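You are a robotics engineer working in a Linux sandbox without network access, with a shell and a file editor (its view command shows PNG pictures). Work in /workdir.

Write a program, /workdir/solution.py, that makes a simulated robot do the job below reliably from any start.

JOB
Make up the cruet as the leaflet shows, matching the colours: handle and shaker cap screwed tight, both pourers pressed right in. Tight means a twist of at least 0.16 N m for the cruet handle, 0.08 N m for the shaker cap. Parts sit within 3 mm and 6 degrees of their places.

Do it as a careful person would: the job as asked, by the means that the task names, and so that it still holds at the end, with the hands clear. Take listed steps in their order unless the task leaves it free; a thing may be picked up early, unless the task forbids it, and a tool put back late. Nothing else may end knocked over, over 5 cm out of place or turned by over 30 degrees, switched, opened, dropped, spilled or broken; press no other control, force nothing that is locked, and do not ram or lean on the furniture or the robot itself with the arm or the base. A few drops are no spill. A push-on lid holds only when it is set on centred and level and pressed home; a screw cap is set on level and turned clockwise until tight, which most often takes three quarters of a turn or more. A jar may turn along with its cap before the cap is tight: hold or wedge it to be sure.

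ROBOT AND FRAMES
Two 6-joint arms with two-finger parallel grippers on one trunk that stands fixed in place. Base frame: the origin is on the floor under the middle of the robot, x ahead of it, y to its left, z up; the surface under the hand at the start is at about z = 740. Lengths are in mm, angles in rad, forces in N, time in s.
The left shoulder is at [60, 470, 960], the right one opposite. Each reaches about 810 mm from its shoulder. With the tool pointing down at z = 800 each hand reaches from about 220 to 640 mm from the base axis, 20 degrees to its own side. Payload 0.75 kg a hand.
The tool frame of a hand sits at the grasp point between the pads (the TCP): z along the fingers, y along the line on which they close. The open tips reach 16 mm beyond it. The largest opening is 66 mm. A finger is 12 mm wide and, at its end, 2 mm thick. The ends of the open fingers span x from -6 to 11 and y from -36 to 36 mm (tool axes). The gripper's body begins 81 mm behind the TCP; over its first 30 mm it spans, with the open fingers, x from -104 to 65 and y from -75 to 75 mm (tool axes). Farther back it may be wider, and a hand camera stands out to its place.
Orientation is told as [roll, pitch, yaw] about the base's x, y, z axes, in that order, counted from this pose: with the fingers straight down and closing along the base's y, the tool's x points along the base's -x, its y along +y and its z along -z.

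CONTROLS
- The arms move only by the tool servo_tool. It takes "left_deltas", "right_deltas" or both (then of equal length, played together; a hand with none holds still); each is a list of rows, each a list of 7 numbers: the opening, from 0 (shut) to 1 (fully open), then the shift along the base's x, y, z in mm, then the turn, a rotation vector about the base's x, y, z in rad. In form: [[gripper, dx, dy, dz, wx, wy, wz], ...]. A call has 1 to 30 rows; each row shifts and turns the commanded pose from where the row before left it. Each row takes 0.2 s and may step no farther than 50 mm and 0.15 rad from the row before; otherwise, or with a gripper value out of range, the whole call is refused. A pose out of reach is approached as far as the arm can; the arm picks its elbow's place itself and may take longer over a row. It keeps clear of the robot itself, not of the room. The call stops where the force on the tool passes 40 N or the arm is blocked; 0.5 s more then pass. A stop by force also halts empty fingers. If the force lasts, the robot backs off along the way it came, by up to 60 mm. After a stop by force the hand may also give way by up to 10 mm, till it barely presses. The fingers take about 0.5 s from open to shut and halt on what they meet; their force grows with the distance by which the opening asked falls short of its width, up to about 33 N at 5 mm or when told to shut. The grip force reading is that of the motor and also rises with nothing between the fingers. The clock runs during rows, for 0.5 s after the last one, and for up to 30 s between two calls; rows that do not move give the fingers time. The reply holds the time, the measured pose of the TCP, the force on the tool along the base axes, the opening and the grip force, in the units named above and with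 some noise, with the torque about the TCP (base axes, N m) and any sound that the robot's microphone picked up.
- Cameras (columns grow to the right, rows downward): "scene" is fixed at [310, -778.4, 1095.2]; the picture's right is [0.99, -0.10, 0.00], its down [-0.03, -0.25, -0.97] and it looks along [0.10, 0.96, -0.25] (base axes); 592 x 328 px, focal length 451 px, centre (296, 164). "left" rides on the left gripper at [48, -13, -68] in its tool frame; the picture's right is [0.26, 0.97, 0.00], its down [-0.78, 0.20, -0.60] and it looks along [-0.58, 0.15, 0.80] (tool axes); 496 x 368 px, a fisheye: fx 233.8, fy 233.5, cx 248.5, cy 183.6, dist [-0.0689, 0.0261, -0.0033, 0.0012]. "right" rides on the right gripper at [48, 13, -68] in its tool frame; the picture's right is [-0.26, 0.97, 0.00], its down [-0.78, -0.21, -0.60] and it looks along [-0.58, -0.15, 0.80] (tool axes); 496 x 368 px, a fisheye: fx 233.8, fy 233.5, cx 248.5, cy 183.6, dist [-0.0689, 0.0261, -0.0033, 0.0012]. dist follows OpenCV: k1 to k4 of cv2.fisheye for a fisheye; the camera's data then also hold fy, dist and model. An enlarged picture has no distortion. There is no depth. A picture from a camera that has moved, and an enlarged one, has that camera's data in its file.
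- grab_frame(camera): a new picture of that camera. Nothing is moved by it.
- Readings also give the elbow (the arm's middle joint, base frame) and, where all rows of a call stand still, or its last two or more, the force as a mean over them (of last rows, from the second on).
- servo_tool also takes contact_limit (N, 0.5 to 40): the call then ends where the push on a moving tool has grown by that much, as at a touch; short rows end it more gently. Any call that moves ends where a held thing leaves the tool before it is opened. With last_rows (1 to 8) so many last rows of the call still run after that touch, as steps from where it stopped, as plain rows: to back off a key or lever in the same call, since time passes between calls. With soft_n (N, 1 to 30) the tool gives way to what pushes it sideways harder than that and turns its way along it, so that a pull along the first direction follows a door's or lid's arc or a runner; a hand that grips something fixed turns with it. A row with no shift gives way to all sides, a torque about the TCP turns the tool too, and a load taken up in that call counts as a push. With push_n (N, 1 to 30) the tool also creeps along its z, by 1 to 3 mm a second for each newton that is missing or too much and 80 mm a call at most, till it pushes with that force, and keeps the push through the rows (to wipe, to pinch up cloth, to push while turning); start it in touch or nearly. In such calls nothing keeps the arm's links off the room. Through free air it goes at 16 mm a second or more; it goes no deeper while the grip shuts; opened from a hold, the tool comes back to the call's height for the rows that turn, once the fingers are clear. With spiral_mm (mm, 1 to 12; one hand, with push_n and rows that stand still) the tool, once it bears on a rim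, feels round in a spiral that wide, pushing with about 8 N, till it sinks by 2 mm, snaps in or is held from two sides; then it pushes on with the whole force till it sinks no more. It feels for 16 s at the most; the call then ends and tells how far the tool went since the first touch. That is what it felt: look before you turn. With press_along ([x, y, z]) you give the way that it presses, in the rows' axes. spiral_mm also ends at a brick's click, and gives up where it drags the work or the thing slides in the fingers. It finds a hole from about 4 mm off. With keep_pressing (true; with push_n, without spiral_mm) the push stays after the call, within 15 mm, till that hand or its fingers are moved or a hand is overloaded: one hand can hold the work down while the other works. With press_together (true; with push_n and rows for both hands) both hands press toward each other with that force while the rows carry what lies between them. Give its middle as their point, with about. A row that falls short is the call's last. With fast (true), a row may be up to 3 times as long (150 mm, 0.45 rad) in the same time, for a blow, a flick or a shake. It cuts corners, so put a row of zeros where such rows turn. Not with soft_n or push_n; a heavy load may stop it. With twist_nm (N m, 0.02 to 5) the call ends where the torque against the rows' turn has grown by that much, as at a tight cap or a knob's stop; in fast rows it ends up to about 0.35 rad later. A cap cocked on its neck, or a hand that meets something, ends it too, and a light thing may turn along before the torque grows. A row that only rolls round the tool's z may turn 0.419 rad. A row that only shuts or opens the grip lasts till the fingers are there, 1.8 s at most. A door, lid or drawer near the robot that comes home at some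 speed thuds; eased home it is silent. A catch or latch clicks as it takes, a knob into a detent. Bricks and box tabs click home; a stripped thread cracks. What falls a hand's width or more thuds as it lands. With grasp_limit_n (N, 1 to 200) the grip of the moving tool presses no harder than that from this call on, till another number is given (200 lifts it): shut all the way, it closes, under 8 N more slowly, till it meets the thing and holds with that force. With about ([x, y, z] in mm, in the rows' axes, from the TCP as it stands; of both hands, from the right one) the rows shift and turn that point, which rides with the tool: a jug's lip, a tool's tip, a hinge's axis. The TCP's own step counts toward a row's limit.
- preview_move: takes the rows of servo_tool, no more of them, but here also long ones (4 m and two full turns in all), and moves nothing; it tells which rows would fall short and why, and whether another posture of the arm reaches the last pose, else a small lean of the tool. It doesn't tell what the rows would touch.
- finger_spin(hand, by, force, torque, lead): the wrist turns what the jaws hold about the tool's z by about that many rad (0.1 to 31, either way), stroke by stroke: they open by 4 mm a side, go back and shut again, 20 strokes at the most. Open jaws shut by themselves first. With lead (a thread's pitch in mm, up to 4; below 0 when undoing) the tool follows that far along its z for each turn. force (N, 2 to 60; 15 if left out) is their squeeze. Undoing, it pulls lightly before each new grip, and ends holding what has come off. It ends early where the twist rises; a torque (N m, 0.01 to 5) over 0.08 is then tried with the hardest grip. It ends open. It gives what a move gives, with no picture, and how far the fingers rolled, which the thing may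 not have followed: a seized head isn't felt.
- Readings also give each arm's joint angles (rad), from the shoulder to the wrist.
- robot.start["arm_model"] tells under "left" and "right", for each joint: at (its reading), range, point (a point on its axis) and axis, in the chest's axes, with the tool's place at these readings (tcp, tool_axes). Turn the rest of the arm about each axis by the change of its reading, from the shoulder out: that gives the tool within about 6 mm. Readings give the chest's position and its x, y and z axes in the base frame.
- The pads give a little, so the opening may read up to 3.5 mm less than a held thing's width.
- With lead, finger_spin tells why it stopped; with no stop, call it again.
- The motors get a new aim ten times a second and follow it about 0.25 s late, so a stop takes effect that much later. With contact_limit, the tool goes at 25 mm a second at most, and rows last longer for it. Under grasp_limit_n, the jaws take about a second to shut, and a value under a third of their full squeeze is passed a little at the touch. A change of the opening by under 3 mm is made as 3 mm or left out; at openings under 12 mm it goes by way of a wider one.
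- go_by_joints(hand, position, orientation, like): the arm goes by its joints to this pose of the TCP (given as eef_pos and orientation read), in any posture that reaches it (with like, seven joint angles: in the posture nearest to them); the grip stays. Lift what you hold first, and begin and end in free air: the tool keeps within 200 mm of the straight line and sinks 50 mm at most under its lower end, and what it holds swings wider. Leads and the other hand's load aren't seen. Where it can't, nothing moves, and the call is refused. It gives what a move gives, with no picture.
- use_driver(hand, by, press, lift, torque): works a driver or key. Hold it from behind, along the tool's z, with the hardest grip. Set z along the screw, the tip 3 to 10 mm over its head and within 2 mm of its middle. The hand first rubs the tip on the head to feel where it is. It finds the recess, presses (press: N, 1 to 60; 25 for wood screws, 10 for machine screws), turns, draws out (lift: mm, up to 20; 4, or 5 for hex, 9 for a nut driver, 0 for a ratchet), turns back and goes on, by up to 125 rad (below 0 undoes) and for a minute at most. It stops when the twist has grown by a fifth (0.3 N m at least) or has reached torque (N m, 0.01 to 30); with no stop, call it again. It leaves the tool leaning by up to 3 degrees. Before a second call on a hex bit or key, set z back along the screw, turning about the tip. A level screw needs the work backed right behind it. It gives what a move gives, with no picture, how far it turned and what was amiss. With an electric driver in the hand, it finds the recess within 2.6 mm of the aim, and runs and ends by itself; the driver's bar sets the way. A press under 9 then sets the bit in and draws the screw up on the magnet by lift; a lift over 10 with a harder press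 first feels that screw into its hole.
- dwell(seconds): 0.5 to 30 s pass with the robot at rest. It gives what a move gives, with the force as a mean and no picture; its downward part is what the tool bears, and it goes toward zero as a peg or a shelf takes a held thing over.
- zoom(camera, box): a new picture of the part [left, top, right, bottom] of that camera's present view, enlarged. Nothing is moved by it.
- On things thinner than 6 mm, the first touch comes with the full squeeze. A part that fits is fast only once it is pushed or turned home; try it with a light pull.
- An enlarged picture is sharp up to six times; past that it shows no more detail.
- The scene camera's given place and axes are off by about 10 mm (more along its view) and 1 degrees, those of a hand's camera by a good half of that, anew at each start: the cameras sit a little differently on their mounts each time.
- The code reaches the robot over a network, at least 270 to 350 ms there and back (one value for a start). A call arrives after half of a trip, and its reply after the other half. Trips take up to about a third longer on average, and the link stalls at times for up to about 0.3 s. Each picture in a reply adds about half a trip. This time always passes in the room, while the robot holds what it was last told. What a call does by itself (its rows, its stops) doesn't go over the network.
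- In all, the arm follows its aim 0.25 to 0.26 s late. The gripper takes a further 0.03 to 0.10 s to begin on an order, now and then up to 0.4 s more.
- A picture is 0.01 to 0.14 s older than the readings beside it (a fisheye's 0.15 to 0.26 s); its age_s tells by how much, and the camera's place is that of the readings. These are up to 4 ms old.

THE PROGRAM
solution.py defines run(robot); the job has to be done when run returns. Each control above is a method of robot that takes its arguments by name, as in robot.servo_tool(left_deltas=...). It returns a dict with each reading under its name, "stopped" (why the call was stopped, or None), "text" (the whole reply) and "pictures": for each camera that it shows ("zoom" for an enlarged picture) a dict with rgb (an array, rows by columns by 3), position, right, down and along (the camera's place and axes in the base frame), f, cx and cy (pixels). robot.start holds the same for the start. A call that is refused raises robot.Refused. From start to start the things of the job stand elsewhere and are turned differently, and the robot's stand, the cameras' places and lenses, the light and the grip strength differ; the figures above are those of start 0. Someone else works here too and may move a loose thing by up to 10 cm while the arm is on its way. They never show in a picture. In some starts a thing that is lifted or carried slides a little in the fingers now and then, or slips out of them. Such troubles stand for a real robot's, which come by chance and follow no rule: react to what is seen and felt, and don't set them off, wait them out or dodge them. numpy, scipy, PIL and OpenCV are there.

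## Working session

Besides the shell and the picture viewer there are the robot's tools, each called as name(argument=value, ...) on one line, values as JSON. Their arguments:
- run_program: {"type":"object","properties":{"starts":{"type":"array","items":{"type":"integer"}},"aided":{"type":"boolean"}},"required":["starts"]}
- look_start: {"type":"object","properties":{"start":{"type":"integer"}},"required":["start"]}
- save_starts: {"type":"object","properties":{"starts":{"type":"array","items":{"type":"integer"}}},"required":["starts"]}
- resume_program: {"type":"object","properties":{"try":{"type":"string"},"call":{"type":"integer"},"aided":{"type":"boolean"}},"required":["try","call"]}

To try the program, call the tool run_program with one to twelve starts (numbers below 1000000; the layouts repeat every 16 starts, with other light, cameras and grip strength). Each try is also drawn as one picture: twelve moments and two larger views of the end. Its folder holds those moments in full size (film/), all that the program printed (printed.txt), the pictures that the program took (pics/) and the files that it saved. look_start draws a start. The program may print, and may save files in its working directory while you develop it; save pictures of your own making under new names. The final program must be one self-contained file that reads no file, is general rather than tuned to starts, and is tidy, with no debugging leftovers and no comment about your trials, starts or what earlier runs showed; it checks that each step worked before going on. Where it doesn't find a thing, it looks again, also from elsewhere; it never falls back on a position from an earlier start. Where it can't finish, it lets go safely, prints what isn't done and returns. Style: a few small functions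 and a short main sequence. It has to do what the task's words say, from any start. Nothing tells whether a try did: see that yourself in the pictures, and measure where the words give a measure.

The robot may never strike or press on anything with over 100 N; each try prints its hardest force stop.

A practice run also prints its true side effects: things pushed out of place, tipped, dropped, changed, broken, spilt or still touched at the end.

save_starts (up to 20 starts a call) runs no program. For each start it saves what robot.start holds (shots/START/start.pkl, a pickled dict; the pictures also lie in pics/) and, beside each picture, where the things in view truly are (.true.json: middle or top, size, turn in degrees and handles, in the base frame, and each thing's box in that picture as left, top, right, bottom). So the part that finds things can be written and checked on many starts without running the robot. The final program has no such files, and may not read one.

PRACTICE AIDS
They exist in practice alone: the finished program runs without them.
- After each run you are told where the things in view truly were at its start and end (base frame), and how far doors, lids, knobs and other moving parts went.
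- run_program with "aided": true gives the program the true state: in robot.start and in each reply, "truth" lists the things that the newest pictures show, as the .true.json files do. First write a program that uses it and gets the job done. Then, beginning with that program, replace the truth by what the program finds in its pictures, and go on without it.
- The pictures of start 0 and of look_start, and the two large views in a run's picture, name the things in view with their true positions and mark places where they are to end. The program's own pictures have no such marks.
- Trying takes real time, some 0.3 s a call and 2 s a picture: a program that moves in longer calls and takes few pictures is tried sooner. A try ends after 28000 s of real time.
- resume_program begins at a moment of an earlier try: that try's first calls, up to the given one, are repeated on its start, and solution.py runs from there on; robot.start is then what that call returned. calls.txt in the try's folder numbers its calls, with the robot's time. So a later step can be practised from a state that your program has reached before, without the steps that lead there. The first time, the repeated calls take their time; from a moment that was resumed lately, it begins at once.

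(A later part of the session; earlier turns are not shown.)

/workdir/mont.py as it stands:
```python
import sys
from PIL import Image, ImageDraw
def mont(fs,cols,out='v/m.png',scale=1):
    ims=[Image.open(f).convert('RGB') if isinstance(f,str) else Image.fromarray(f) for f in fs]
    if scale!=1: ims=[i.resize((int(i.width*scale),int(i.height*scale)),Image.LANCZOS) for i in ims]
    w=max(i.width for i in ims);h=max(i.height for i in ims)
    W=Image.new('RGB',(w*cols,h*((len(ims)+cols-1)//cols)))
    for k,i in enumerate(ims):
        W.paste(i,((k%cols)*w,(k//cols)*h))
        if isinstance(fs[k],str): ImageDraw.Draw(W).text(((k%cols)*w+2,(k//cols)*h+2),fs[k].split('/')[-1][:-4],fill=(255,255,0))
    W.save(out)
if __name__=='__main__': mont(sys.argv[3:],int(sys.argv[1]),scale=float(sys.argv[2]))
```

```bash
cd /workdir && grep -n -B14 -A1 "Trouble: missed" runs/032_start62/log.txt | cut -c1-220; grep -n -B12 "Trouble" runs/032_start51/log.txt | grep -v "#.*stock" | cut -c1-220
```

```text
292-  look 512 stand 0.71/0.61 stand*3 0.72/0.61 vinegar 0.82/0.54 vinegar*3 0.85/0.62 vinegar*8 0.82/0.64 redpou 0.73/0.68
293-  down [0.1 6.7 2. ] [-0.4 -1.2  1. ]
294-  # down red pou err [-0.6 -0.1  0.5] tilt 1.1 1 true 380 57 895 yaw -103
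295-MARK down red pourer call 512 t 974.7
296-  look 517 stand 0.67/0.67 vinegar 0.30/0.50 vinegar*3 0.85/0.56 redpou 0.79/0.72
297-  # released red pou err [-0.8  0.3  0.4] tilt 0.8 1 true 379 55 883 yaw -104
298-MARK mounted red pourer call 517 t 981.7
299-  stroke right -20.0 200 100
300-  route 1.6 2 1 127
301-  route 1.5 3 13 97
302-  look 524 stand 0.63 stand*3 0.63 vinegar 0.60 vinegar*3 0.54 redpou 0.75
303-  look 526 stand 0.60 stand*3 0.61 vinegar 0.56 vinegar*3 0.56 redpou 0.73
304-  # at red pou err [-0.7  0.   0.4] tilt 0.3 1 true 379 55 883 yaw -104
305-  gap 6.9 33.3 [2.8 1.4 4.2]
306:Trouble: missed the red pourer
307-MARK trouble call 530 t 1014.8
198-  # done vinegar err [0.3 0.4 0.8] tilt 0.3 0 true 350 -41 807 yaw 164
199-  off seat vinegar bottle 1.2 -0.2 0.3
200-MARK done vinegar bottle call 355 t 716.8
201-  route 1.7 2 1 124
202-  route 1.7 2 1 112
203- fetch green pourer 1.66
204- pick green pourer left 14 tilt -65.0
205-  route 1.6 2 1 123
206-  look 361 greenp 0.75
207-  look 363 greenp 0.77
208-  # at green p err [1.4 1.4 0.5] tilt 87.5 90 true 524 177 751 yaw 95
209-  gap 19.5 32.0 [-2.2  1.9  1.9]
210:Trouble: missed the green pourer
--
246-MARK stock call 404 t 851.2
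247- fetch green pourer 1.46
248- pick green pourer left 14 tilt -65.0
249-  route 1.5 2 1 127
250-  look 407 greenp 0.79
251-  look 409 greenp 0.75
252-  # at green p err [0.4 1.5 0.4] tilt 87.2 90 true 524 176 751 yaw 90
253-  gap 19.8 32.1 [-7.1  3.7  2.2]
254:Trouble: missed the green pourer
--
290-MARK stock call 451 t 974.9
291- fetch green pourer 0.0
292- pick green pourer left 14 tilt -70.0
293-  route 1.5 2 1 122
294-  look 454 greenp 0.59 greenp*3 0.63 greenp*8 0.62
295-  look 456 greenp 0.63 greenp*3 0.64 greenp*8 0.68
296-  # at green p err [0.3 1.9 0.4] tilt 87.0 90 true 524 173 751 yaw 83
297-  gap 19.7 32.0 [-7.4  4.4  3.4]
298:Trouble: missed the green pourer
--
387-  !! 604 heard: snap
388-  pressed 30 True [ 8.2 -7.2 29. ]
389-  route 1.2 3 9 119
390-  look 612 stand 0.66 oilbot 0.77 greenp 0.86
391-  # done green p err [ 0.2 -0.6  0.4] tilt 0.5 1 true 338 75 876 yaw 24
392-  off seat green pourer 0.3 -0.5 0.1
393-MARK done green pourer call 612 t 1332.9
394-  route 1.5 2 1 129
395- fetch red pourer 1.84
396- pick red pourer right 23 tilt 105.0
397-  route 1.9 2 1 110
398-  look 617 redpou 0.01 redpou*3 0.00 redpou*8 0.00
399:Trouble: the red pourer isn't where it was
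```

```bash
cd /workdir && awk '$1>=524 && $1<=530' runs/032_start62/trace.txt; awk '$1>=361 && $1<=370' runs/032_start51/trace.txt; sed -n 295,345p runs/032_start51/log.txt | grep -v stock | cut -c1-200 | tail -22; sed -n 335,387p runs/032_start51/log.txt | grep -E "fetch|pick|gap|aside|at green"| cut -c1-200; python3 mont.py 2 0.8 runs/032_start62/look526_0.jpg runs/032_start51/look363_0.jpg runs/032_start51/look456_0.jpg runs/032_start51/look617_0.jpg
```

```text
526     glide 10.5 inf [  0.7   6.7   2.2  10.3 -11.3   2.8] [ 8.1 10.1  0.6]
527     glide 9.9 7.0 [ 2.1  4.5  1.3  2.7 -5.9 -0. ] [-3.6 -4.7 -1.4]
528     glide 9.2 3.7 [  0.9   0.   -0.1 -15.7   4.7   2.1] [-3.2 -5.3 -1.3]
529     glide 10.0 0.7 [  0.4  -1.7  -0.6 -20.5   8.    1.7] [ -8.1 -11.4   0. ]
363     glide 22.7 inf [ 2.6  4.3  1.2 -0.  -1.8 10.8] [-6.2  4.4  2.7]
364     glide 16.4 16.7 [ 0.5 -0.4  0.2 -3.5 -1.7  2.8] [-8.1  3.8  2.7]
365     glide 11.7 10.9 [-0.   0.  -0.  -5.6 -1.9  1.9] [-8.1  4.9  3. ]
366     glide 8.0 7.0 [ 0.4 -0.   0.2 -5.5 -2.1  2.5] [-7.3  4.6  3.8]
367     glide 4.6 4.4 [-1.1  0.7 -0.4 -0.4  6.7  3.3] [-2.8  0.8  2.4]
368     glide 3.2 2.4 [-1.1 -0.8 -0.5 -2.2  6.3  1.3] [-6.2  4.   2.9]
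369     glide 0.4 0.4 [ 0.7 -1.6  0.2 -5.8  1.5  0.6] [-6.6  5.5  3.3]
  route 0.8 2 1 124
  still stand 0.76
  still parts block 0.91
  still oil bottle 0.76
  still vinegar bottle 0.73
  still salt shaker 0.72
  still shaker cap 0.81
  still pepper pot 0.66
  still handle 0.63
  still green pourer 0.53
  still red pourer 0.44
 fetch green pourer 0.0
 pick green pourer left 14 tilt -75.0
  route 1.6 2 1 121
  look 500 greenp 0.71
  look 502 greenp 0.76
  # at green p err [1.2 2.2 0.4] tilt 86.8 90 true 525 166 751 yaw 74
  gap 12.2 31.7 [-9.7  5.6  2.9]
  off centre 1.5
  look 511 greenp 0.67
  # lifted green p err [1.7 2.6 0.2] tilt 86.4 89 true 522 167 787 yaw 70
 set aside green pourer 3.33
 fetch green pourer 0.0
 pick green pourer left 14 tilt -75.0
  # at green p err [1.2 2.2 0.4] tilt 86.8 90 true 525 166 751 yaw 74
  gap 12.2 31.7 [-9.7  5.6  2.9]
 set aside green pourer 3.33
  # aside green p err [-0.7  1.5  0.4] tilt 90.0 90 true 427 212 751 yaw 150
 fetch green pourer 2.83
 pick green pourer left 23 tilt -35.0
  # at green p err [-1.   1.2  0.8] tilt 90.0 90 true 427 212 751 yaw 150
  gap 21.4 32.1 [-1.8  1.2  3. ]
  # at green p err [-0.   0.2  0.1] tilt 0.9 2 true 338 73 882 yaw 21
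  gap 21.4 31.8 [-1.2  2.6  4. ]
```

View /workdir/v/m.png

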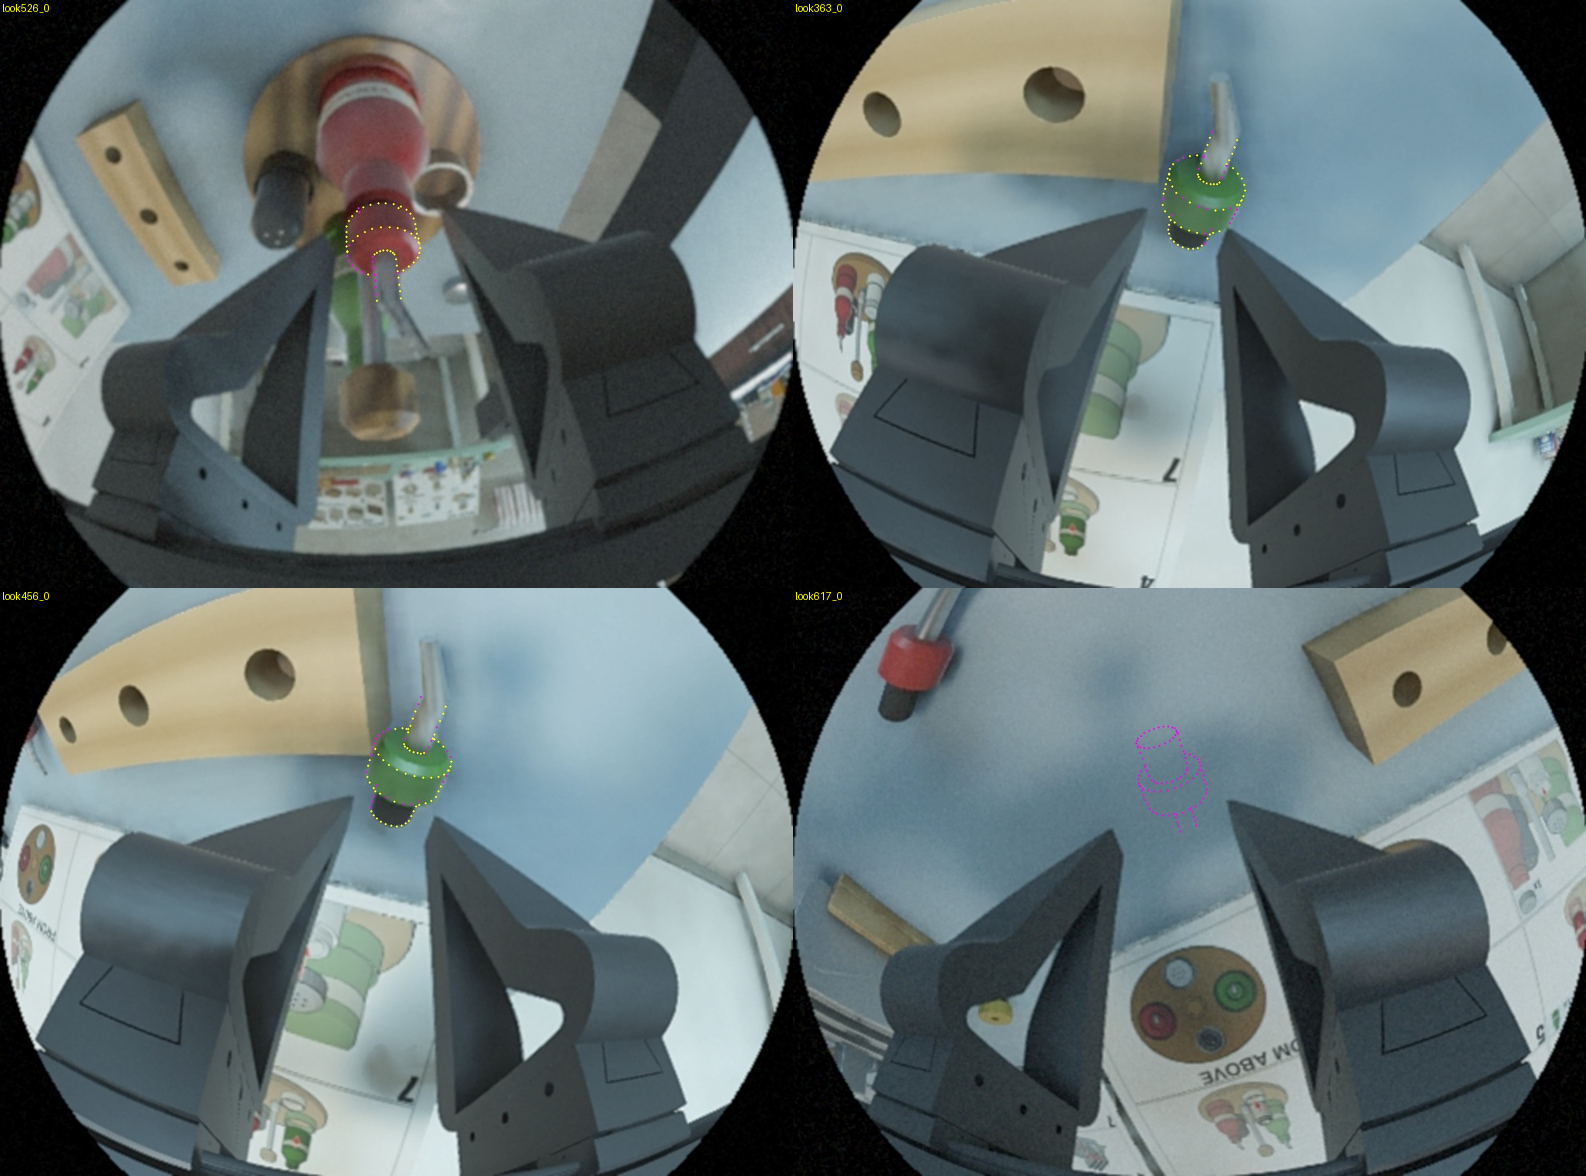

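```bash
cd /workdir && for r in runs/03[02]_*; do grep -E -A7 "pick (green|red) pourer (left|right) (7|14)" $r/log.txt | grep -E "pick|gap" | tr '\n' ' ' | sed "s|^|$r |; s/$/\n/" ; done | cut -c1-260; grep -n -B14 "Trouble" runs/032_start55/log.txt | grep -v "#.*stock" | cut -c1-200
```

```text
runs/030_start32  pick red pourer right 14 tilt -115.0   gap 12.1 30.1 [-8.4 -5.7  2.7] 
runs/030_start35  pick green pourer left 14 tilt -65.0   gap 12.3 28.1 [-8.9  6.9  2.2] 
runs/030_start38  pick red pourer right 14 tilt 85.0   gap 12.3 32.6 [-1.3 -0.4  2.1] 
runs/030_start43  pick red pourer right 7 tilt 85.0   gap 6.1 29.7 [-5.  -3.7  2.7] 
runs/030_start45  pick green pourer left 7 tilt 90.0   gap 6.2 26.7 [-7.8  3.   3.4] 
runs/032_start48  pick red pourer right 14 tilt -115.0   gap 12.2 29.6 [-5.  -2.4  1.6] 
runs/032_start51  pick green pourer left 14 tilt -65.0   gap 19.5 32.0 [-2.2  1.9  1.9]  pick green pourer left 14 tilt -65.0   gap 19.8 32.1 [-7.1  3.7  2.2]  pick green pourer left 14 tilt -70.0   gap 19.7 32.0 [-7.4  4.4  3.4]  pick green pourer left 14 til
runs/032_start52  pick red pourer right 14 tilt -50.0   gap 14.3 25.9 [-8.9 -5.5  6.3] 
runs/032_start55  pick green pourer left 14 tilt -70.0   gap 19.4 33.1 [-3.6  1.9  1.5] 
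runs/032_start60  pick green pourer left 14 tilt 105.0   gap 12.2 25.3 [-9.9  7.3  3.3] 
runs/032_start63  pick red pourer right 14 tilt -55.0   gap 13.6 21.9 [ 0.9 -0.4  7.7] 
196-  # released vinegar err [-1.   0.6  1.2] tilt 0.5 0 true 375 -17 807 yaw -46
197-MARK mounted vinegar bottle call 343 t 681.6
198-  # done vinegar err [-1.   0.6  1.2] tilt 0.5 0 true 375 -17 807 yaw -46
199-  off seat vinegar bottle 0.8 0.2 0.3
200-MARK done vinegar bottle call 343 t 681.6
201-  route 1.7 2 1 116
202-  route 1.9 2 1 100
203- fetch green pourer 0.0
204- pick green pourer left 14 tilt -70.0
205-  route 1.7 2 1 123
206-  look 350 greenp 0.62 greenp*3 0.63 greenp*8 0.64
207-  look 352 greenp 0.59 greenp*3 0.59 greenp*8 0.61
208-  # at green p err [0.6 0.5 0.4] tilt 87.7 90 true 501 131 751 yaw 154
209-  gap 19.4 33.1 [-3.6  1.9  1.5]
210:Trouble: missed the green pourer
--
318-  route 2.1 3 93 115
319-  look 535 stand 0.64/0.65 stand*3 0.62/0.64 vinegar 0.60/0.77 vinegar*3 0.64/0.77 vinegar*8 0.71/0.77 redpou 0.68/0.57 redpou*3 0.72/0.61 redpou*8 0.71/0.56
320-  look 539 stand 0.60/0.65 stand*3 0.61/0.66 vinegar 0.72/0.78 redpou 0.64/0.57 redpou*3 0.64/0.58 redpou*8 0.65/0.54
321-  # over red pou err [-0.1 -0.4  1.4] tilt 0.8 1 true 374 -15 903 yaw -107
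322-  look 546 stand 0.59/0.71 stand*3 0.59/0.72 vinegar 0.79/0.65 redpou 0.70/0.59 redpou*3 0.71/0.35 redpou*8 0.71/0.25
323-  down [ 1.5 11.6  3. ] [-3.8 -3.3  9.9]
324-  # down red pou err [-0.3 -1.7  2.3] tilt 2.3 3 true 376 -15 887 yaw -107
325-  route 1.3 3 8 119
326-  look 551 stand 0.57/0.61 stand*3 0.57/0.62 vinegar 0.56/0.77 vinegar*3 0.57/0.78 vinegar*8 0.00/0.79 redpou 0.64/0.49 redpou*3 0.64/0.50 redpou*8 0.68/0.48
327-  look 555 stand 0.58/0.66 stand*3 0.58/0.67 vinegar 0.58/0.77 vinegar*3 0.61/0.79 vinegar*8 0.00/0.80 redpou 0.58/0.51 redpou*3 0.57/0.52 redpou*8 0.61/0.55
328-  # over red pou err [-0.4 -0.8  1.9] tilt 0.5 1 true 375 -14 903 yaw -100
329-  look 561 stand 0.57/0.67 stand*3 0.57/0.69 vinegar 0.62/0.73 vinegar*3 0.65/0.74 vinegar*8 0.00/0.73 redpou 0.64/0.64 redpou*3 0.62/0.63 redpou*8 0.61/0.59
330-  down [ 1.1 14.1  1.1] [-2.3 -4.   7.8]
331-  # down red pou err [ 0.2 -0.4  1.7] tilt 0.9 2 true 376 -14 890 yaw -100
332:Trouble: the red pourer doesn't go down
```

```bash
cd /workdir && sed -n 296,332p runs/032_start55/log.txt | cut -c1-210; sed -n 365,385p runs/032_start55/log.txt | cut -c1-210; awk '$1>=495 && $1<=562' runs/032_start55/trace.txt | cut -c1-130; ls runs/032_start55/look5[0-6]*
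```

```text
  route 1.8 3 10 115
  route 1.9 3 3 124
  look 485 stand 0.55/0.61 stand*3 0.54/0.61 vinegar 0.62/0.66 vinegar*3 0.65/0.66 redpou 0.67/0.43 redpou*3 0.63/0.45 redpou*8 0.67/0.45
  look 489 stand 0.56/0.63 stand*3 0.56/0.63 vinegar 0.61/0.77 vinegar*3 0.67/0.76 redpou 0.67/0.48 redpou*3 0.68/0.55 redpou*8 0.65/0.57
  # over red pou err [-0.1 -1.   1.7] tilt 0.2 1 true 375 -15 902 yaw -107
  look 495 stand 0.52/0.68 stand*3 0.52/0.53 vinegar 0.62/0.69 vinegar*3 0.61/0.73 vinegar*8 0.67/0.76 redpou 0.76/0.59 redpou*3 0.73/0.61 redpou*8 0.71/0.55
  down [ 0.7 14.1  1.8] [-3.8 -3.3  8.7]
  # down red pou err [ 0.  -1.2  1.7] tilt 1.2 2 true 375 -14 890 yaw -106
  route 2.0 4 118 117
  look 502 stand 0.60/0.66 stand*3 0.60/0.65 vinegar 0.62/0.76 vinegar*3 0.68/0.74 redpou 0.71/0.57 redpou*3 0.72/0.54 redpou*8 0.74/0.52
  look 506 stand 0.65/0.65 stand*3 0.65/0.66 vinegar 0.61/0.79 vinegar*3 0.64/0.79 vinegar*8 0.70/0.78 redpou 0.72/0.54 redpou*3 0.68/0.55 redpou*8 0.70/0.57
  # over red pou err [0.1 0.2 1.6] tilt 0.6 1 true 373 -16 904 yaw -107
  look 513 stand 0.60/0.65 stand*3 0.60/0.65 vinegar 0.67/0.74 redpou 0.74/0.60 redpou*3 0.74/0.63 redpou*8 0.73/0.63
  down [ 1.5 14.4  2.1] [-4.6 -2.7  8.8]
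  # down red pou err [-0.1  0.2  1.4] tilt 1.9 3 true 376 -16 890 yaw -106
  route 2.1 4 71 113
  look 519 stand 0.53/0.64 stand*3 0.54/0.60 vinegar 0.70/0.76 redpou 0.68/0.58 redpou*3 0.64/0.61 redpou*8 0.63/0.61
  look 523 stand 0.48/0.69 stand*3 0.48/0.69 vinegar 0.70/0.77 redpou 0.61/0.57 redpou*3 0.61/0.55 redpou*8 0.61/0.56
  # over red pou err [ 0.6 -0.3  1.5] tilt 1.0 0 true 374 -16 902 yaw -107
  look 529 stand 0.49/0.71 stand*3 0.49/0.73 vinegar 0.68/0.76 redpou 0.60/0.63 redpou*3 0.62/0.62 redpou*8 0.62/0.66
  down [ 1.9 15.2  1.3] [-2.6 -1.7  8.1]
  # down red pou err [ 0.4 -0.7  1.3] tilt 1.0 2 true 374 -14 891 yaw -107
  route 2.1 3 93 115
  look 535 stand 0.64/0.65 stand*3 0.62/0.64 vinegar 0.60/0.77 vinegar*3 0.64/0.77 vinegar*8 0.71/0.77 redpou 0.68/0.57 redpou*3 0.72/0.61 redpou*8 0.71/0.56
  look 539 stand 0.60/0.65 stand*3 0.61/0.66 vinegar 0.72/0.78 redpou 0.64/0.57 redpou*3 0.64/0.58 redpou*8 0.65/0.54
  # over red pou err [-0.1 -0.4  1.4] tilt 0.8 1 true 374 -15 903 yaw -107
  look 546 stand 0.59/0.71 stand*3 0.59/0.72 vinegar 0.79/0.65 redpou 0.70/0.59 redpou*3 0.71/0.35 redpou*8 0.71/0.25
  down [ 1.5 11.6  3. ] [-3.8 -3.3  9.9]
  # down red pou err [-0.3 -1.7  2.3] tilt 2.3 3 true 376 -15 887 yaw -107
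  route 1.3 3 8 119
  look 551 stand 0.57/0.61 stand*3 0.57/0.62 vinegar 0.56/0.77 vinegar*3 0.57/0.78 vinegar*8 0.00/0.79 redpou 0.64/0.49 redpou*3 0.64/0.50 redpou*8 0.68/0.48
  look 555 stand 0.58/0.66 stand*3 0.58/0.67 vinegar 0.58/0.77 vinegar*3 0.61/0.79 vinegar*8 0.00/0.80 redpou 0.58/0.51 redpou*3 0.57/0.52 redpou*8 0.61/0.55
  # over red pou err [-0.4 -0.8  1.9] tilt 0.5 1 true 375 -14 903 yaw -100
  look 561 stand 0.57/0.67 stand*3 0.57/0.69 vinegar 0.62/0.73 vinegar*3 0.65/0.74 vinegar*8 0.00/0.73 redpou 0.64/0.64 redpou*3 0.62/0.63 redpou*8 0.61/0.59
  down [ 1.1 14.1  1.1] [-2.3 -4.   7.8]
  # down red pou err [ 0.2 -0.4  1.7] tilt 0.9 2 true 376 -14 890 yaw -100
Trouble: the red pourer doesn't go down
  look 588 stand 0.55/0.57 stand*3 0.54/0.51 vinegar 0.68/0.69 redpou 0.73/0.60 redpou*3 0.70/0.58 redpou*8 0.75/0.54
  look 592 stand 0.53/0.55 stand*3 0.53/0.55 vinegar 0.61/0.72 vinegar*3 0.68/0.72 redpou 0.59/0.60 redpou*3 0.63/0.59 redpou*8 0.57/0.59
  # over red pou err [ 0.2 -0.9  1.5] tilt 0.2 1 true 374 -13 904 yaw -109
  look 599 stand 0.56/0.66 stand*3 0.54/0.70 vinegar 0.51/0.70 vinegar*3 0.69/0.76 redpou 0.39/0.63 redpou*3 0.50/0.39 redpou*8 0.50/0.67
  down [1.3 9.5 6. ] [-4.1 -4.6  8.5]
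  # down red pou err [-0.5 -0.5  1.4] tilt 4.4 3 true 376 -13 886 yaw -108
  route 2.0 3 33 119
  look 605 stand 0.63/0.55 stand*3 0.62/0.54 vinegar 0.54/0.78 vinegar*3 0.56/0.76 vinegar*8 0.69/0.74 redpou 0.67/0.62 redpou*3 0.73/0.58 redpou*8 0.71/0.56
  look 609 stand 0.60/0.61 stand*3 0.60/0.65 vinegar 0.58/0.69 vinegar*3 0.59/0.70 vinegar*8 0.63/0.69 redpou 0.65/0.54 redpou*3 0.67/0.55 redpou*8 0.70/0.53
  # over red pou err [-0.4 -0.9  1.1] tilt 2.3 2 true 374 -15 903 yaw -109
  look 617 stand 0.59/0.67 stand*3 0.59/0.67 vinegar 0.64/0.73 vinegar*3 0.65/0.74 redpou 0.66/0.61 redpou*3 0.68/0.61 redpou*8 0.71/0.63
  down [0.5 7.  0.4] [-4.1 -3.9  9.4]
  # down red pou err [-0.3 -0.6  1.2] tilt 0.7 1 true 375 -14 883 yaw -109
MARK down red pourer call 617 t 1228.5
  look 622 stand 0.57/0.69 stand*3 0.57/0.70 vinegar 0.67/0.75 redpou 0.72/0.74
  # released red pou err [0.2 0.2 1.1] tilt 0.3 1 true 374 -15 882 yaw -110
MARK mounted red pourer call 622 t 1235.5
  stroke right -15.0 250 140
  route 1.7 2 1 116
  route 2.4 4 77 94
  look 628 stand 0.74 vinegar 0.75 redpou 0.73
506     glide 28.7 inf [ 2.  -0.6  0.  -7.4 -9.2 -9. ] [-4.9 -2.7  3.4]
507     glide 23.0 22.7 [ 0.4 -0.3  0.  -5.3  1.5 -6.1] [-4.9 -3.4  4.4]
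508     glide 16.6 16.7 [-2.  -0.3  0.  -4.   2.5 -3.7] [-4.2 -3.4  4.4]
509     glide 14.1 11.1 [ -1.3  -0.3   0.  -13.5   2.8  -7.6] [-4.7 -3.3  5.7]
510     glide 14.1 6.4 [ -1.5  -0.7   0.  -24.8   5.5  -9.7] [-4.3 -3.1  7.2]
511     glide 14.0 1.6 [ -1.5  -0.8   0.  -35.5   8.6 -11.4] [-4.6 -2.7  8.8]
523     glide 26.5 inf [-0.   0.7  0.  12.4  4.1  0.7] [-4.  -3.6  2.4]
524     glide 20.9 20.5 [-1.2 -0.1  0.   9.8  4.3  0.4] [-3.2 -3.2  3.6]
525     glide 15.7 14.5 [-0.6 -0.8  0.   5.3  3.3  1.9] [-3.7 -2.5  4. ]
526     glide 14.5 9.2 [ 0.2 -0.9  0.  -5.9 10.1 -1.1] [-2.9 -2.4  5. ]
527     glide 14.5 4.4 [  0.2  -1.1   0.  -17.8  15.4  -1.4] [-2.6 -1.7  8.1]
539     glide 27.7 inf [ 1.  -0.1  0.   9.3 -1.1 -2.3] [-3.1 -2.4  3.4]
540     glide 21.7 21.7 [ 0.2  0.6  0.   8.8 -0.6  3.1] [-4.2 -3.4  4.1]
541     glide 17.0 15.7 [-1.5 -0.4  0.   8.4 -1.2  4. ] [-4.5 -2.7  4.2]
542     glide 14.1 10.0 [-0.7 -0.2  0.  -1.6  1.1 -0.6] [-4.5 -3.4  5.3]
543     glide 13.8 5.3 [ -1.8  -1.    0.  -13.    5.9  -0.4] [-4.2 -2.4  7.6]
544     glide 13.5 0.7 [ -1.5  -1.5   0.  -27.6  12.9  -5. ] [-3.8 -3.3  9.9]
555     glide 27.7 inf [ 0.6 -0.6  0.   2.5 -6.2  2.9] [ 0.1 -0.3  2.6]
556     glide 20.5 21.7 [  2.4   1.    0.    4.2 -17.    0.4] [-4.6 -1.9  3.7]
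557     glide 16.6 14.5 [ 0.3  0.2  0.  -2.2 -7.4  6.3] [-3.9 -3.1  3.8]
558     glide 14.1 9.0 [-0.4  0.6  0.  -4.  -4.9 11.5] [-3.6 -2.4  5. ]
559     glide 14.0 4.3 [ -1.6  -0.7   0.  -16.    5.9   9.1] [-2.3 -4.   7.8]
runs/032_start55/look502_0.jpg
runs/032_start55/look502_1.jpg
runs/032_start55/look506_0.jpg
runs/032_start55/look506_1.jpg
runs/032_start55/look513_0.jpg
runs/032_start55/look513_1.jpg
runs/032_start55/look519_0.jpg
runs/032_start55/look519_1.jpg
runs/032_start55/look523_0.jpg
runs/032_start55/look523_1.jpg
runs/032_start55/look529_0.jpg
runs/032_start55/look529_1.jpg
runs/032_start55/look535_0.jpg
runs/032_start55/look535_1.jpg
runs/032_start55/look539_0.jpg
runs/032_start55/look539_1.jpg
runs/032_start55/look546_0.jpg
runs/032_start55/look546_1.jpg
runs/032_start55/look551_0.jpg
runs/032_start55/look551_1.jpg
runs/032_start55/look555_0.jpg
runs/032_start55/look555_1.jpg
runs/032_start55/look561_0.jpg
runs/032_start55/look561_1.jpg
```

```bash
cd /workdir && for k in "handle" "pepper" "oil bot" "vinegar" "green p" "red pou" "salt sh" "shaker"; do echo -n "$k: "; for r in runs/03[02]_*; do echo -n "$(grep -c "# down $k " $r/log.txt) "; done; echo; done; grep -n -B9 -A3 "Trouble" runs/032_start63/log.txt | grep -v "#.*stock" | cut -c1-200 | head -120
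```

```text
handle: 1 1 1 2 1 1 1 1 1 1 0 1 1 1 3 1 1 1 1 1 1 3 2 2 
pepper: 1 1 1 1 3 1 4 1 1 1 0 0 1 1 1 1 1 1 1 1 1 1 1 1 
oil bot: 1 1 1 1 0 1 0 1 1 1 0 0 1 1 1 1 1 1 1 1 1 1 1 1 
vinegar: 1 1 1 1 0 1 0 1 2 1 0 0 1 1 1 1 2 1 1 1 1 1 2 1 
green p: 1 1 1 2 0 3 0 1 1 1 0 0 5 1 1 2 4 1 2 1 1 1 1 1 
red pou: 2 3 1 1 0 1 0 1 1 1 0 0 2 1 1 1 2 7 1 1 1 1 2 4 
salt sh: 1 1 1 1 0 1 0 1 2 1 0 0 1 1 1 1 1 1 1 1 1 1 1 1 
shaker: 1 0 1 1 0 1 0 1 1 1 0 0 1 1 1 1 1 1 1 1 1 1 1 1 
90-find red pourer [0.05, 0.31, 0.27, 0.3, 0.31]
99:Trouble: can't find the red pourer
100-MARK trouble call 90 t 216.0
101-  route 1.3 2 1 116
102-  route 0.6 2 1 98
--
188-find red pourer [0.2, 0.25, 0.29, 0.18, 0.19]
197:Trouble: can't find the red pourer
198-MARK trouble call 177 t 431.5
199-  route 1.3 2 1 122
200-  route 0.6 2 1 105
--
286-find red pourer [0.22, 0.3, 0.15, 0.21, 0.2]
295:Trouble: can't find the red pourer
296-MARK trouble call 266 t 642.4
297-  route 1.3 2 1 116
298-  route 0.7 2 1 95
--
482-  look 608 stand 0.49 stand*3 0.56 handle 0.57 handle*3 0.59 handle*8 0.57
483-  # done handle err [0.4 0.1 0.6] tilt 0.5 0 true 436 39 839 yaw 59
484-  off seat handle 1.0 0.1 0.3
485-MARK done handle call 608 t 1324.9
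486-  route 1.7 2 1 118
487- fetch pepper pot 2.09
488- pick pepper pot right 32 tilt 60.0
489-  route 1.9 2 1 126
490-  look 614 pepper 0.22 pepper*3 0.24 pepper*8 0.28
491:Trouble: the pepper pot isn't where it was
492-MARK trouble call 614 t 1347.4
493-  route 1.8 2 1 127
494-  route 1.3 2 1 123
```

```bash
cd /workdir && cat src/d_vision.py; sed -n 1,35p runs/032_start63/log.txt | cut -c1-160; sed -n 295,345p runs/032_start63/log.txt | grep -E "find|stock red|still red"| cut -c1-160; cat t12.py; cat devlib.py
```

```text
# ---------------------------------------------------------------- pictures

# log(red / green), log(blue / green) and log(brightness) against the table's: mean, then spread
COLOURS = {"wood": [(0.3, -0.32, -0.35), (0.1, 0.12, 0.4)],
           "pine": [(0.27, -0.35, 0), (0.08, 0.1, 0.25)],
           "green": [(-0.2, -0.5, -0.5), (0.17, 0.2, 0.5)],
           "red": [(0.65, -0.08, -0.6), (0.22, 0.15, 0.5)],
           "black": [(0.05, -0.03, -0.9), (0.17, 0.15, 0.3)],
           "white": [(0.05, -0.05, 0.1), (0.1, 0.1, 0.4)],
           "steel": [(0.05, -0.05, 0), (0.1, 0.1, 0.6)]}
CELL = 2.0
PLAN = np.stack(np.meshgrid(np.arange(160, 720, CELL), np.arange(-400, 440, CELL), 0), -1)[:, :, 0]


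def grain(image):
    """Each pixel's edge as a vector: its length tells how clear, its angle is twice the normal's."""
    dv, du = np.gradient(image, axis=(0, 1))
    uu, uv, vv = [cv2.GaussianBlur((a * b).sum(2), (0, 0), 0.8) for a, b in ((du, du), (du, dv), (dv, dv))]
    return np.dstack([uu - vv, 2 * uv]) / (uu + vv + 0.02 ** 2)[..., None]


def doubled(normals):
    return np.stack([normals[:, 0] ** 2 - normals[:, 1] ** 2, 2 * normals[:, 0] * normals[:, 1]], -1)


def sample(image, pixels):
    p = np.float32(pixels - 0.5).reshape(-1, pixels.shape[-2], 2)
    found = cv2.remap(image, p[..., 0], p[..., 1], cv2.INTER_LINEAR, borderMode=cv2.BORDER_REPLICATE)
    return found.reshape(pixels.shape[:-1] + image.shape[2:])


def camera_pose(shot):
    axes = np.transpose([shot["right"], shot["down"], shot["along"]])
    return pose(Rotation.from_matrix(axes).as_rotvec(), shot["position"])


class Picture:
    """A picture from an arm's camera, against which things are fitted."""

    def __init__(self, arm, shot):
        self.arm, self.shot, self.q, self.fingers = arm, shot, arm.hand.q, arm.fingers.pieces
        self.T, self.screens = arm.camera.pose(), [arm.fingers, arm.other().balls()]
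        rgb = shot["rgb"].astype(np.float32)
        height, width = rgb.shape[:2]
        lit = cv2.circle(np.zeros((height, width), np.uint8), (width // 2, height // 2), width // 2 - 8, 1, -1)
        self.free = np.pad(lit[3:-3, 3:-3], 3) * (1 - self.cover(arm.hand.pose(), self.fingers))

        root = np.sqrt(rgb / 255 + 0.02)
        grey = root.mean(2, keepdims=True)
        self.tint = cv2.GaussianBlur(grey + 2.5 * (root - grey), (0, 0), 0.7)
        self.grain = grain(self.tint)

        log = np.log(cv2.GaussianBlur(rgb, (0, 0), 0.8) + 10)
        tone = np.dstack([log[..., 0] - log[..., 1], log[..., 2] - log[..., 1], log.mean(2)])
        floor = self.project(PLAN[20:-20:8, 20:-20:8] + TABLE * Z)
        floor = sample(tone, floor)[sample(self.free, floor) > 0.5]
        self.tone = tone - np.median(floor if len(floor) > 20 else tone[self.free > 0], 0)
        self.colours = {}

    def recall(self):
        """Sets the arm's readings back to those of this picture."""
        self.arm.hand.read(self.q)
        self.arm.fingers.pieces, self.T = self.fingers, self.arm.camera.pose()

    def project(self, points):
        p = (points - self.T[:3, 3]) @ self.T[:3, :3]
        r = np.hypot(p[..., 0], p[..., 1]) + 1e-9
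        angle, c = np.minimum(np.arctan2(r, p[..., 2]), 1.6), self.shot
        scale = angle * np.polyval([*c["dist"][::-1], 1], angle ** 2) / r
        return p[..., :2] * scale[..., None] * [c["f"], c["fy"]] + [c["cx"], c["cy"]]

    def cover(self, T, pieces):
        """The pixels that pieces at the pose T take up."""
        mask = np.zeros(self.shot["rgb"].shape[:2], np.uint8)
        for piece in pieces:
            corners = piece.corners[::1 + len(piece.corners) // 60]
            pixels = self.project(carry(T, np.vstack([piece.corners, *(corners[:, None] + corners) / 2])))
            cv2.fillConvexPoly(mask, cv2.convexHull(np.int32(pixels)), 1)
        return np.float32(cv2.dilate(mask, np.ones((5, 5))))

    def colour(self, name):
        if name not in self.colours:
            mean, spread = np.float32(COLOURS[name])
            self.colours[name] = np.exp(-0.5 * (((self.tone - mean) / spread) ** 2).sum(2))
        return self.colours[name]

    def flow(self, points):
        """The points' pixels, and how these move with a twist of the thing."""
        pixels = self.project(points)
        slope = np.stack([self.project(points + 0.01 * axis) - pixels for axis in (X, Y, Z)], -1) / 0.01
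        return pixels, np.concatenate([slope, np.cross(points[:, None], slope)], -1)

    def in_sight(self, thing, points, screens):
        if thing is self.arm.fingers:
            return np.ones(len(points), bool)
        pixels = self.project(points)
        seen = norm(pixels - [self.shot["cx"], self.shot["cy"]], axis=1) < self.free.shape[1] / 2 - 10
        seen &= (pixels[:, 1] > 4) & (pixels[:, 1] < len(self.free) - 4)
        for screen in self.screens + screens:
            if seen.any():
                seen[seen] = ~screen.hides(self.T[:3, 3], points[seen])
        return seen

    def outline(self, thing):
        """The thing's visible edge points, but for those seen end-on: their pixels, normals and flow."""
        T = thing.pose()
        eye = (inv(T) @ self.T[:, 3])[:3]
        points, along = map(np.vstack, zip(*[piece.outline(eye) for piece in thing.pieces]))
        points, along = carry(T, points), along @ T[:3, :3].T
        rays = points - self.T[:3, 3]
        seen = self.in_sight(thing, points, known()) & (norm(np.cross(rays, along), axis=1) > 0.3 * norm(rays, axis=1))
        pixels, flow = self.flow(points[seen])
        normals = np.einsum("kij,kj->ki", flow[..., :3], along[seen])[:, ::-1] * [1, -1]
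        return pixels, normals / (norm(normals, axis=1)[:, None] + 1e-9), flow

    def edges(self, pixels, normals, reach):
        """How far along each normal the nearest strong edge lies, and how strong it is."""
        steps = np.arange(-reach - 1, reach + 1.01, 0.5)
        lines = pixels[:, None] + normals[:, None] * steps[:, None]
        tint = sum(sample(self.tint, lines + k * normals[:, None, ::-1] * [1, -1]) for k in (-1.5, 0, 1.5)) / 3
        slope = norm(tint[:, 2:] - tint[:, :-2], axis=2)
        before, here, after, steps = slope[:, :-2], slope[:, 1:-1], slope[:, 2:], steps[2:-2]
        merit = np.sqrt(here) * (here >= after) * (here > before) * np.exp(-(steps / reach) ** 2)
        best = np.arange(len(merit)), merit.argmax(1)
        fine = 0.25 * (before - after)[best] / np.minimum((before - 2 * here + after)[best], -1e-6)
        return steps[best[1]] + np.clip(fine, -0.5, 0.5), np.clip(here[best] / 0.05, 0, 1) * (merit[best] > 0)

    def spots(self, thing):
        """Visible points on the thing's faces, by colour: pixels and flow."""
        T, found = thing.pose(), []
        for piece in thing.pieces:
            points = carry(T, piece.spots)
            points = points[((self.T[:3, 3] - points) * (piece.spot_normals @ T[:3, :3].T)).sum(1) >= 0]
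            points = points[self.in_sight(thing, points, known(thing))]
            if len(points):
                found.append((self.colour(piece.colour), *self.flow(points)))
        return found

    def align(self, thing, pixels, normals, flow):
        """Brings the thing within a pixel or two of its best match among the poses that the belief allows."""
        H = thing.sway() - self.arm.camera.sway()
        sizes, ways = np.linalg.eigh(H @ BELIEF.cov @ H.T)
        sizes = np.sqrt(np.abs(sizes) + 1e-12)
        spots = self.spots(thing)
        few = slice(None, None, 1 + len(pixels) // 150)
        best, spread = np.zeros(6), 1.3 * np.eye(6)
        for _ in range(5):
            wander = np.sqrt((np.einsum("ki,kij->kj", normals, flow @ (ways * sizes) @ spread) ** 2).sum(1).mean())
            if wander < 0.8:
                break
            tries = best + np.vstack([np.zeros(6), RANDOM.normal(size=(1500, 6))]) @ spread.T
            moves = tries @ (ways * sizes).T
            found = sample(cv2.GaussianBlur(self.grain, (0, 0), 0.5 + wander / 8),
                           pixels[few] + np.tensordot(moves, flow[few], (1, 2)))
            score = (found * doubled(normals[few])).sum(2).mean(1)
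            for image, at, spot_flow in spots:
                score += 0.5 * sample(image, at + np.tensordot(moves, spot_flow, (1, 2))).mean(1) / len(spots)
            tries = tries[np.argsort(0.004 * (tries ** 2).sum(1) - score)[:25]]
            best, spread = tries[0], np.linalg.cholesky(np.cov(tries.T) + 1e-9 * np.eye(6))
        BELIEF.x = BELIEF.x + BELIEF.cov @ H.T @ ways @ (best / sizes)

    def fit(self, thing, enough=0.4):
        """Fits the thing's outline; a good fit is taken into the belief.

        Returns the share of the outline that lies on edges, or None where too little of it is in view."""
        before, self.T = BELIEF.x.copy(), self.arm.camera.pose()
        pixels, normals, flow = self.outline(thing)
        if len(pixels) < 25:
            return None
        self.align(thing, pixels, normals, flow)
        for reach in (3, 2, 1.5):
            self.T = self.arm.camera.pose()
            pixels, normals, flow = self.outline(thing)
            if len(pixels) < 25:
                BELIEF.x = before
                return None
            A, H = np.einsum("ki,kij->kj", normals, flow), thing.sway() - self.arm.camera.sway()
            gaps, strength = self.edges(pixels, normals, reach)
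            S = H @ BELIEF.cov @ H.T + self.bias(thing, A, flow, strength)
            miss, wanted = gaps, gaps + A @ H @ (BELIEF.x - before)
            for _ in range(6):
                weight = strength / (1 + (miss / (0.4 * reach)) ** 2) ** 2 * 4 / max(1, len(A) / 50)
                information = A.T @ (A * weight[:, None])
                damping = inv(np.eye(6) + information @ S)
                pull = damping @ A.T @ (weight * wanted)
                miss = wanted - A @ S @ pull
            BELIEF.x = before + BELIEF.cov @ H.T @ pull
        along_edge = (sample(self.grain, pixels + normals * gaps[:, None]) * doubled(normals)).sum(1) > 0.2
        quality = np.mean(np.sqrt(strength) * (np.abs(miss) < 0.8) * along_edge)
        if thing.parent in THINGS and off_seat(thing)[1] < -4:
            quality = 0.0
        if quality < enough:
            BELIEF.x = before
        else:
            cov = BELIEF.cov - BELIEF.cov @ H.T @ damping @ information @ H @ BELIEF.cov
            BELIEF.cov = (cov + cov.T) / 2
        self.T = self.arm.camera.pose()
        return quality

    def bias(self, thing, A, flow, strength):
        """The covariance of a fit's error, as a twist: neighbouring edge points share the errors of lens and model."""
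        variance = 0.3 ** 2 + 0.25 ** 2 * (flow[..., :3] ** 2).sum((1, 2)) / 2
        trust = strength / variance * 10 / max(len(A), 50)
        back = inv(twists(shift(thing.centre())))
        return inv(A.T @ (A * trust[:, None]) + back.T @ np.diag(loose(4, 4, 0.1, 0.1) ** -2.0) @ back)


# ---------------------------------------------------------------- finding things

def top_view(pictures, height, colours):
    """The pictures laid onto the level plane at that height and averaged: grain and colours."""
    total, count = 0, 0
    for picture in pictures:
        picture.recall()
        points = PLAN + height * Z
        pixels = picture.project(points)
        weight = sample(picture.free, pixels) * (300 / norm(points - picture.T[:3, 3], axis=2)).clip(0, 1) ** 3
        maps = np.dstack([grain(sample(picture.tint, pixels))] + [sample(picture.colour(c), pixels) for c in colours])
        total, count = total + maps * weight[..., None], count + weight
    return np.float32(total / (count + 0.15)[..., None])


def template(thing, height, colours):
    """The thing's edges and colours near that height, seen from above: points and a weight for each map."""
    T, points, weights = thing.pose(), [], []
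    eye = T[:3, 3] + 5000 * Z
    for piece in thing.pieces:
        rim, along = piece.outline(carry(inv(T), eye[None])[0])
        points += [rim, piece.spots]
        weights += [np.pad(-doubled(along @ T[:2, :3].T), ((0, 0), (0, len(colours)))),
                    np.tile(np.r_[0, 0, [c == piece.colour for c in colours]], (len(piece.spots), 1))]
    points, weights = carry(T, np.vstack(points)), np.vstack(weights)
    use = (np.abs(points[:, 2] - height) < 14) & ~(thing.hides(eye, points) & weights[:, :2].any(1))
    points, weights = points[use], weights[use]
    return points, weights / np.r_[[weights[:, :2].any(1).sum()] * 2, weights[:, 2:].sum(0)].clip(1)


def guesses(thing, pictures, rest, height, step):
    """The free places where a thing that rests like this matches the top view best: (score, pose)."""
    colours = sorted({piece.colour for piece in thing.pieces} - {"steel", "white"})
    rest, height = FLOOR.pose() @ rest, FLOOR.pose()[2, 3] + height
    thing.put(FLOOR, rest, loose(0))
    maps, (points, weights) = top_view(pictures, height, colours), template(thing, height, colours)
    middle = points.mean(0) * [1, 1, 0]
    half = int(norm(points[:, :2] - middle[:2], axis=1).max() / CELL) + 2
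    headings, scores = np.radians(np.arange(0, 360, step)), []
    for heading in headings:
        cells = np.round(carry(about(Z, heading), points - middle) / CELL).astype(int) + half
        kernel = np.zeros((2 * half + 1, 2 * half + 1, maps.shape[2]), np.float32)
        spun = np.c_[weights[:, :2] @ about(Z, 2 * heading)[:2, :2].T, weights[:, 2:]]
        np.add.at(kernel, (cells[:, 1], cells[:, 0]), spun)
        match = [cv2.filter2D(maps[..., k], -1, kernel[..., k], borderType=cv2.BORDER_CONSTANT)
                 for k in range(maps.shape[2])]
        scores.append((match[0] + match[1] + 0.1).clip(0)
                      * np.prod([(m + 0.02).clip(0) ** len(colours) ** -0.5 for m in match[2:]], 0))
    best, which = np.max(scores, 0), np.argmax(scores, 0)
    peaks = np.argwhere((best == cv2.dilate(best, np.ones((11, 11)))) & (best > 0.3 * best.max()))
    found = [(best[i, j], shift(PLAN[i, j]) @ about(Z, headings[which[i, j]]) @ shift(-middle) @ rest)
             for i, j in peaks[np.argsort(-best[tuple(peaks.T)])[:25]]]
    return [(score, T) for score, T in found if possible(thing, T)]


def possible(thing, T):
    """Whether the thing could rest there: inside nothing else, and raised only in the block."""
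    if T[2, 2] > 0.9 and T[2, 3] > FLOOR.pose()[2, 3] + 2:
        return BLOCK.parent and BLOCK.distance(T[None, :3, 3])[0] < 0
    return all((other.distance(carry(T, thing.skin)) < -1).mean() < 0.1 for other in known(thing))


def agreement(thing, pictures):
    """Fits the thing to the pictures; returns how well it fits."""
    qualities = []
    for picture in sorted(pictures, key=lambda picture: norm(picture.T[:3, 3] - thing.centre())):
        picture.recall()
        qualities.append(picture.fit(thing))
    qualities = [quality for quality in qualities if quality is not None]
    return sum(qualities) / (len(qualities) + 0.15)


def find(thing, pictures):
    """Searches for the thing on its seat and all over the table; tells whether it was found."""
    def attempt(parent, T, spread, doubt=0.0):
        thing.put(parent, T, spread)
        trials.append((agreement(thing, pictures) - doubt, BELIEF.x, BELIEF.cov, parent, thing.local))
        BELIEF.x, BELIEF.cov = x.copy(), cov.copy()

    def best():
        return max(trials, key=lambda trial: trial[0])

    x, cov = BELIEF.x.copy(), BELIEF.cov.copy()
    trials = [(0.36, x, cov, None, thing.local)]
    if thing in SEATS and SEATS[thing][0].parent:
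        attempt(SEATS[thing][0], shift(SEATS[thing][3] / 2 * Z) @ seat(thing), loose(1, 2.5, 0.01), doubt=0.12)
    for rest in thing.rests:
        found = guesses(thing, pictures, *rest)[:4] if best()[0] < 0.55 else []
        for score, T in found:
            if score > 0.4 * found[0][0] and best()[0] < 0.62:
                slack = 0.01 if T[2, 2] > 0.9 else 0.03
                attempt(FLOOR, T, loose(5 if known(thing) else 20, 20 * slack, slack, 3 / thing.size))
    DEBUG('find', thing.name, [round(float(t[0]), 2) for t in trials[1:]])
    _, BELIEF.x, BELIEF.cov, thing.parent, thing.local = best()
    return thing.parent is not None
  route 1.3 2 1 117
  route 1.1 2 1 124
  route 1.3 2 1 117
  route 0.7 2 1 93
  route 0.5 2 1 101
  route 1.1 2 1 119
  route 0.9 2 1 129
  route 0.9 2 1 127
  route 0.8 2 1 131
  route 1.3 2 1 120
  route 0.7 2 1 101
  route 0.5 2 1 100
  route 1.1 2 1 115
  route 0.9 2 1 130
  route 0.9 2 1 124
  route 0.8 2 1 127
find stand [0.52]
find parts block [0.87]
find oil bottle [-0.03, 0.62, 0.63]
find vinegar bottle [0.03, 0.65]
find salt shaker [-0.01, 0.58, 0.32]
find shaker cap [0.06, 0.76]
find pepper pot [-0.03, 0.59, 0.14, 0.16, 0.1]
find handle [0.05, 0.76]
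find green pourer [0.12, 0.59]
find red pourer [0.1, 0.19, 0.24, 0.21, 0.17]
  # stock parts b err [ 0.7 -0.9  0.5] tilt 1.0 0 true 593 22 751 yaw -84
  # stock oil bot err [ 4.8  2.1 -0.2] tilt 0.5 0 true 589 193 793 yaw -89
  # stock vinegar err [ 0.6 -3.1 -0.1] tilt 0.2 0 true 524 -178 793 yaw 1
  # stock salt sh err [ 0.3  2.  -0. ] tilt 0.1 0 true 405 178 767 yaw 177
  # stock shaker  err [-0.9  0.1  0.4] tilt 0.5 0 true 291 89 747 yaw 103
  # stock pepper  err [-0.1 -1.8 -0.2] tilt 0.6 0 true 406 -181 769 yaw -30
  # stock handle err [ 5.  -0.  -0.1] tilt 0.2 0 true 593 22 826 yaw 96
  # stock green p err [1.8 1.  0.2] tilt 87.7 90 true 509 186 751 yaw -84
  route 1.2 2 1 118
Trouble: can't find the red pourer
find red pourer [0.23, 0.35, 0.23, 0.18, 0.18]
exec(open('devlib.py').read())
for s in (16,17,18,19,20,21,22,23):
    pics,truth=load(f'008_start{s}');DEBUG=lambda *a:None
    for a in ARMS:
        P=[p for p in pics if p.arm is a]
        Picture(a,dict(P[0].shot,rgb=np.mean([p.shot['rgb'] for p in P],0))).fit(a.fingers)
    assert any(find(STAND,[p]) for p in pics)
    agreement(STAND,pics)
    ok=[find(t,pics) for t in THINGS[1:]]
    off=STAND.centre()-true_centre(truth,STAND)
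    print(s,off.round(1),[(round(float(norm((carry(t.pose(),31*Z[None])[0] if 'pourer' in t.name else t.centre())-off-true_centre(truth,t))),1),round(float(agreement(t,pics)),2)) if o else None for t,o in zip(THINGS[1:],ok)],flush=True)
import pickle,time,sys,glob,os
def DEBUG(*a): print(*a)
def TRACE(*a): pass
def fresh():
    for f in sorted(glob.glob('/workdir/src/[a-y]_*.py')): exec(compile(open(f).read(),f,'exec'),globals())
fresh()
np.set_printoptions(linewidth=200,suppress=True)
from mont import mont
NAMES={'stand':'cruet stand','parts block':'cruet parts block','handle':'cruet handle'}
def true_centre(truth,t): return np.array(truth[NAMES.get(t.name,t.name)]['centre'])
def draw(pic,things=None,k=2):
    im=cv2.resize((255*(pic.shot['rgb']/255)**.7).astype(np.uint8),None,fx=k,fy=k,interpolation=cv2.INTER_CUBIC)
    for t in things or known():
        u,n,f=pic.outline(t)
        if len(u):
            g,s=pic.edges(u,n,1.5)
            for a,b,c in zip(u,g,s): cv2.circle(im,tuple((a*k).astype(int)),1 if k>1.6 else 0,(255,255,0) if abs(b)<.8 and c>.4 else (255,0,255),-1)
    return im
class Fake: pass
def load(run):
    fresh();L=pickle.load(open(f'/workdir/runs/{run}/log.pkl','rb'));r=Fake();r.start=L[0][1]
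    ARMS[:]=[Arm(r,'left',1),Arm(r,'right',-1)];pics=[];truth={}
    for l in L[1:]:
        if l[0]=='go':
            for a in ARMS: a.reply=l[3];a.read()
        else:
            pics.append(Picture(ARMS[l[1]=='right'],l[2]['pictures'][l[1]]));truth.update({t['name']:t for t in l[2]['truth']})
    return pics,truth
from truth import things as true_things
def layout(s,rng=None):
    fresh();r=Fake();r.start=pickle.load(open(f'/workdir/shots/{s}/start.pkl','rb'))
    ARMS[:]=[Arm(r,'left',1),Arm(r,'right',-1)];T=true_things(s)
    for a in ARMS: a.hand.read(PARK*a.signs)
    for t in THINGS:
        d=T[NAMES.get(t.name,t.name)];c=np.array(d['centre'],float);yaw=np.radians(d['yaw'])
        if d['tilt']==0: P=shift([c[0],c[1],d['foot_top_z'][0]])@about(Z,yaw)
        elif t is HANDLE: P=shift([c[0],c[1],740])@about(Z,np.radians(93 if s==4 else 86))@shift(-81*X)@t.rests[1][0]
        else: P=shift([c[0],c[1],740])@about(Z,yaw-np.pi/2)@shift(-31*X)@t.rests[1][0]
        t.put(FLOOR,P,loose(1))
    ROOM.rear=max(carry(t.pose(),t.skin)[:,0].max() for t in THINGS)+25
    y=np.vstack([carry(t.pose(),t.skin) for t in THINGS])[:,1];ROOM.span=(y.min(),y.max())
    return T
def dev():
    fresh();exec(open('/workdir/dev_tail.py').read(),globals());globals()['print']=say
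    globals().update(DEBUG=lambda *a:None,TRACE=lambda *a:None,SNAP=lambda *a:None)
    r=Fake();r.start=pickle.load(open('/workdir/shots/0/start.pkl','rb'));ARMS[:]=[Arm(r,'left',1),Arm(r,'right',-1)]
def snap(path):
    state,shots,things,DEV['truth']=pickle.load(open(path,'rb'));SETSTATE(state)
    return [Picture(ARMS[k],shot) for k,q,shot in shots],[THINGS[k] for k in things]
```

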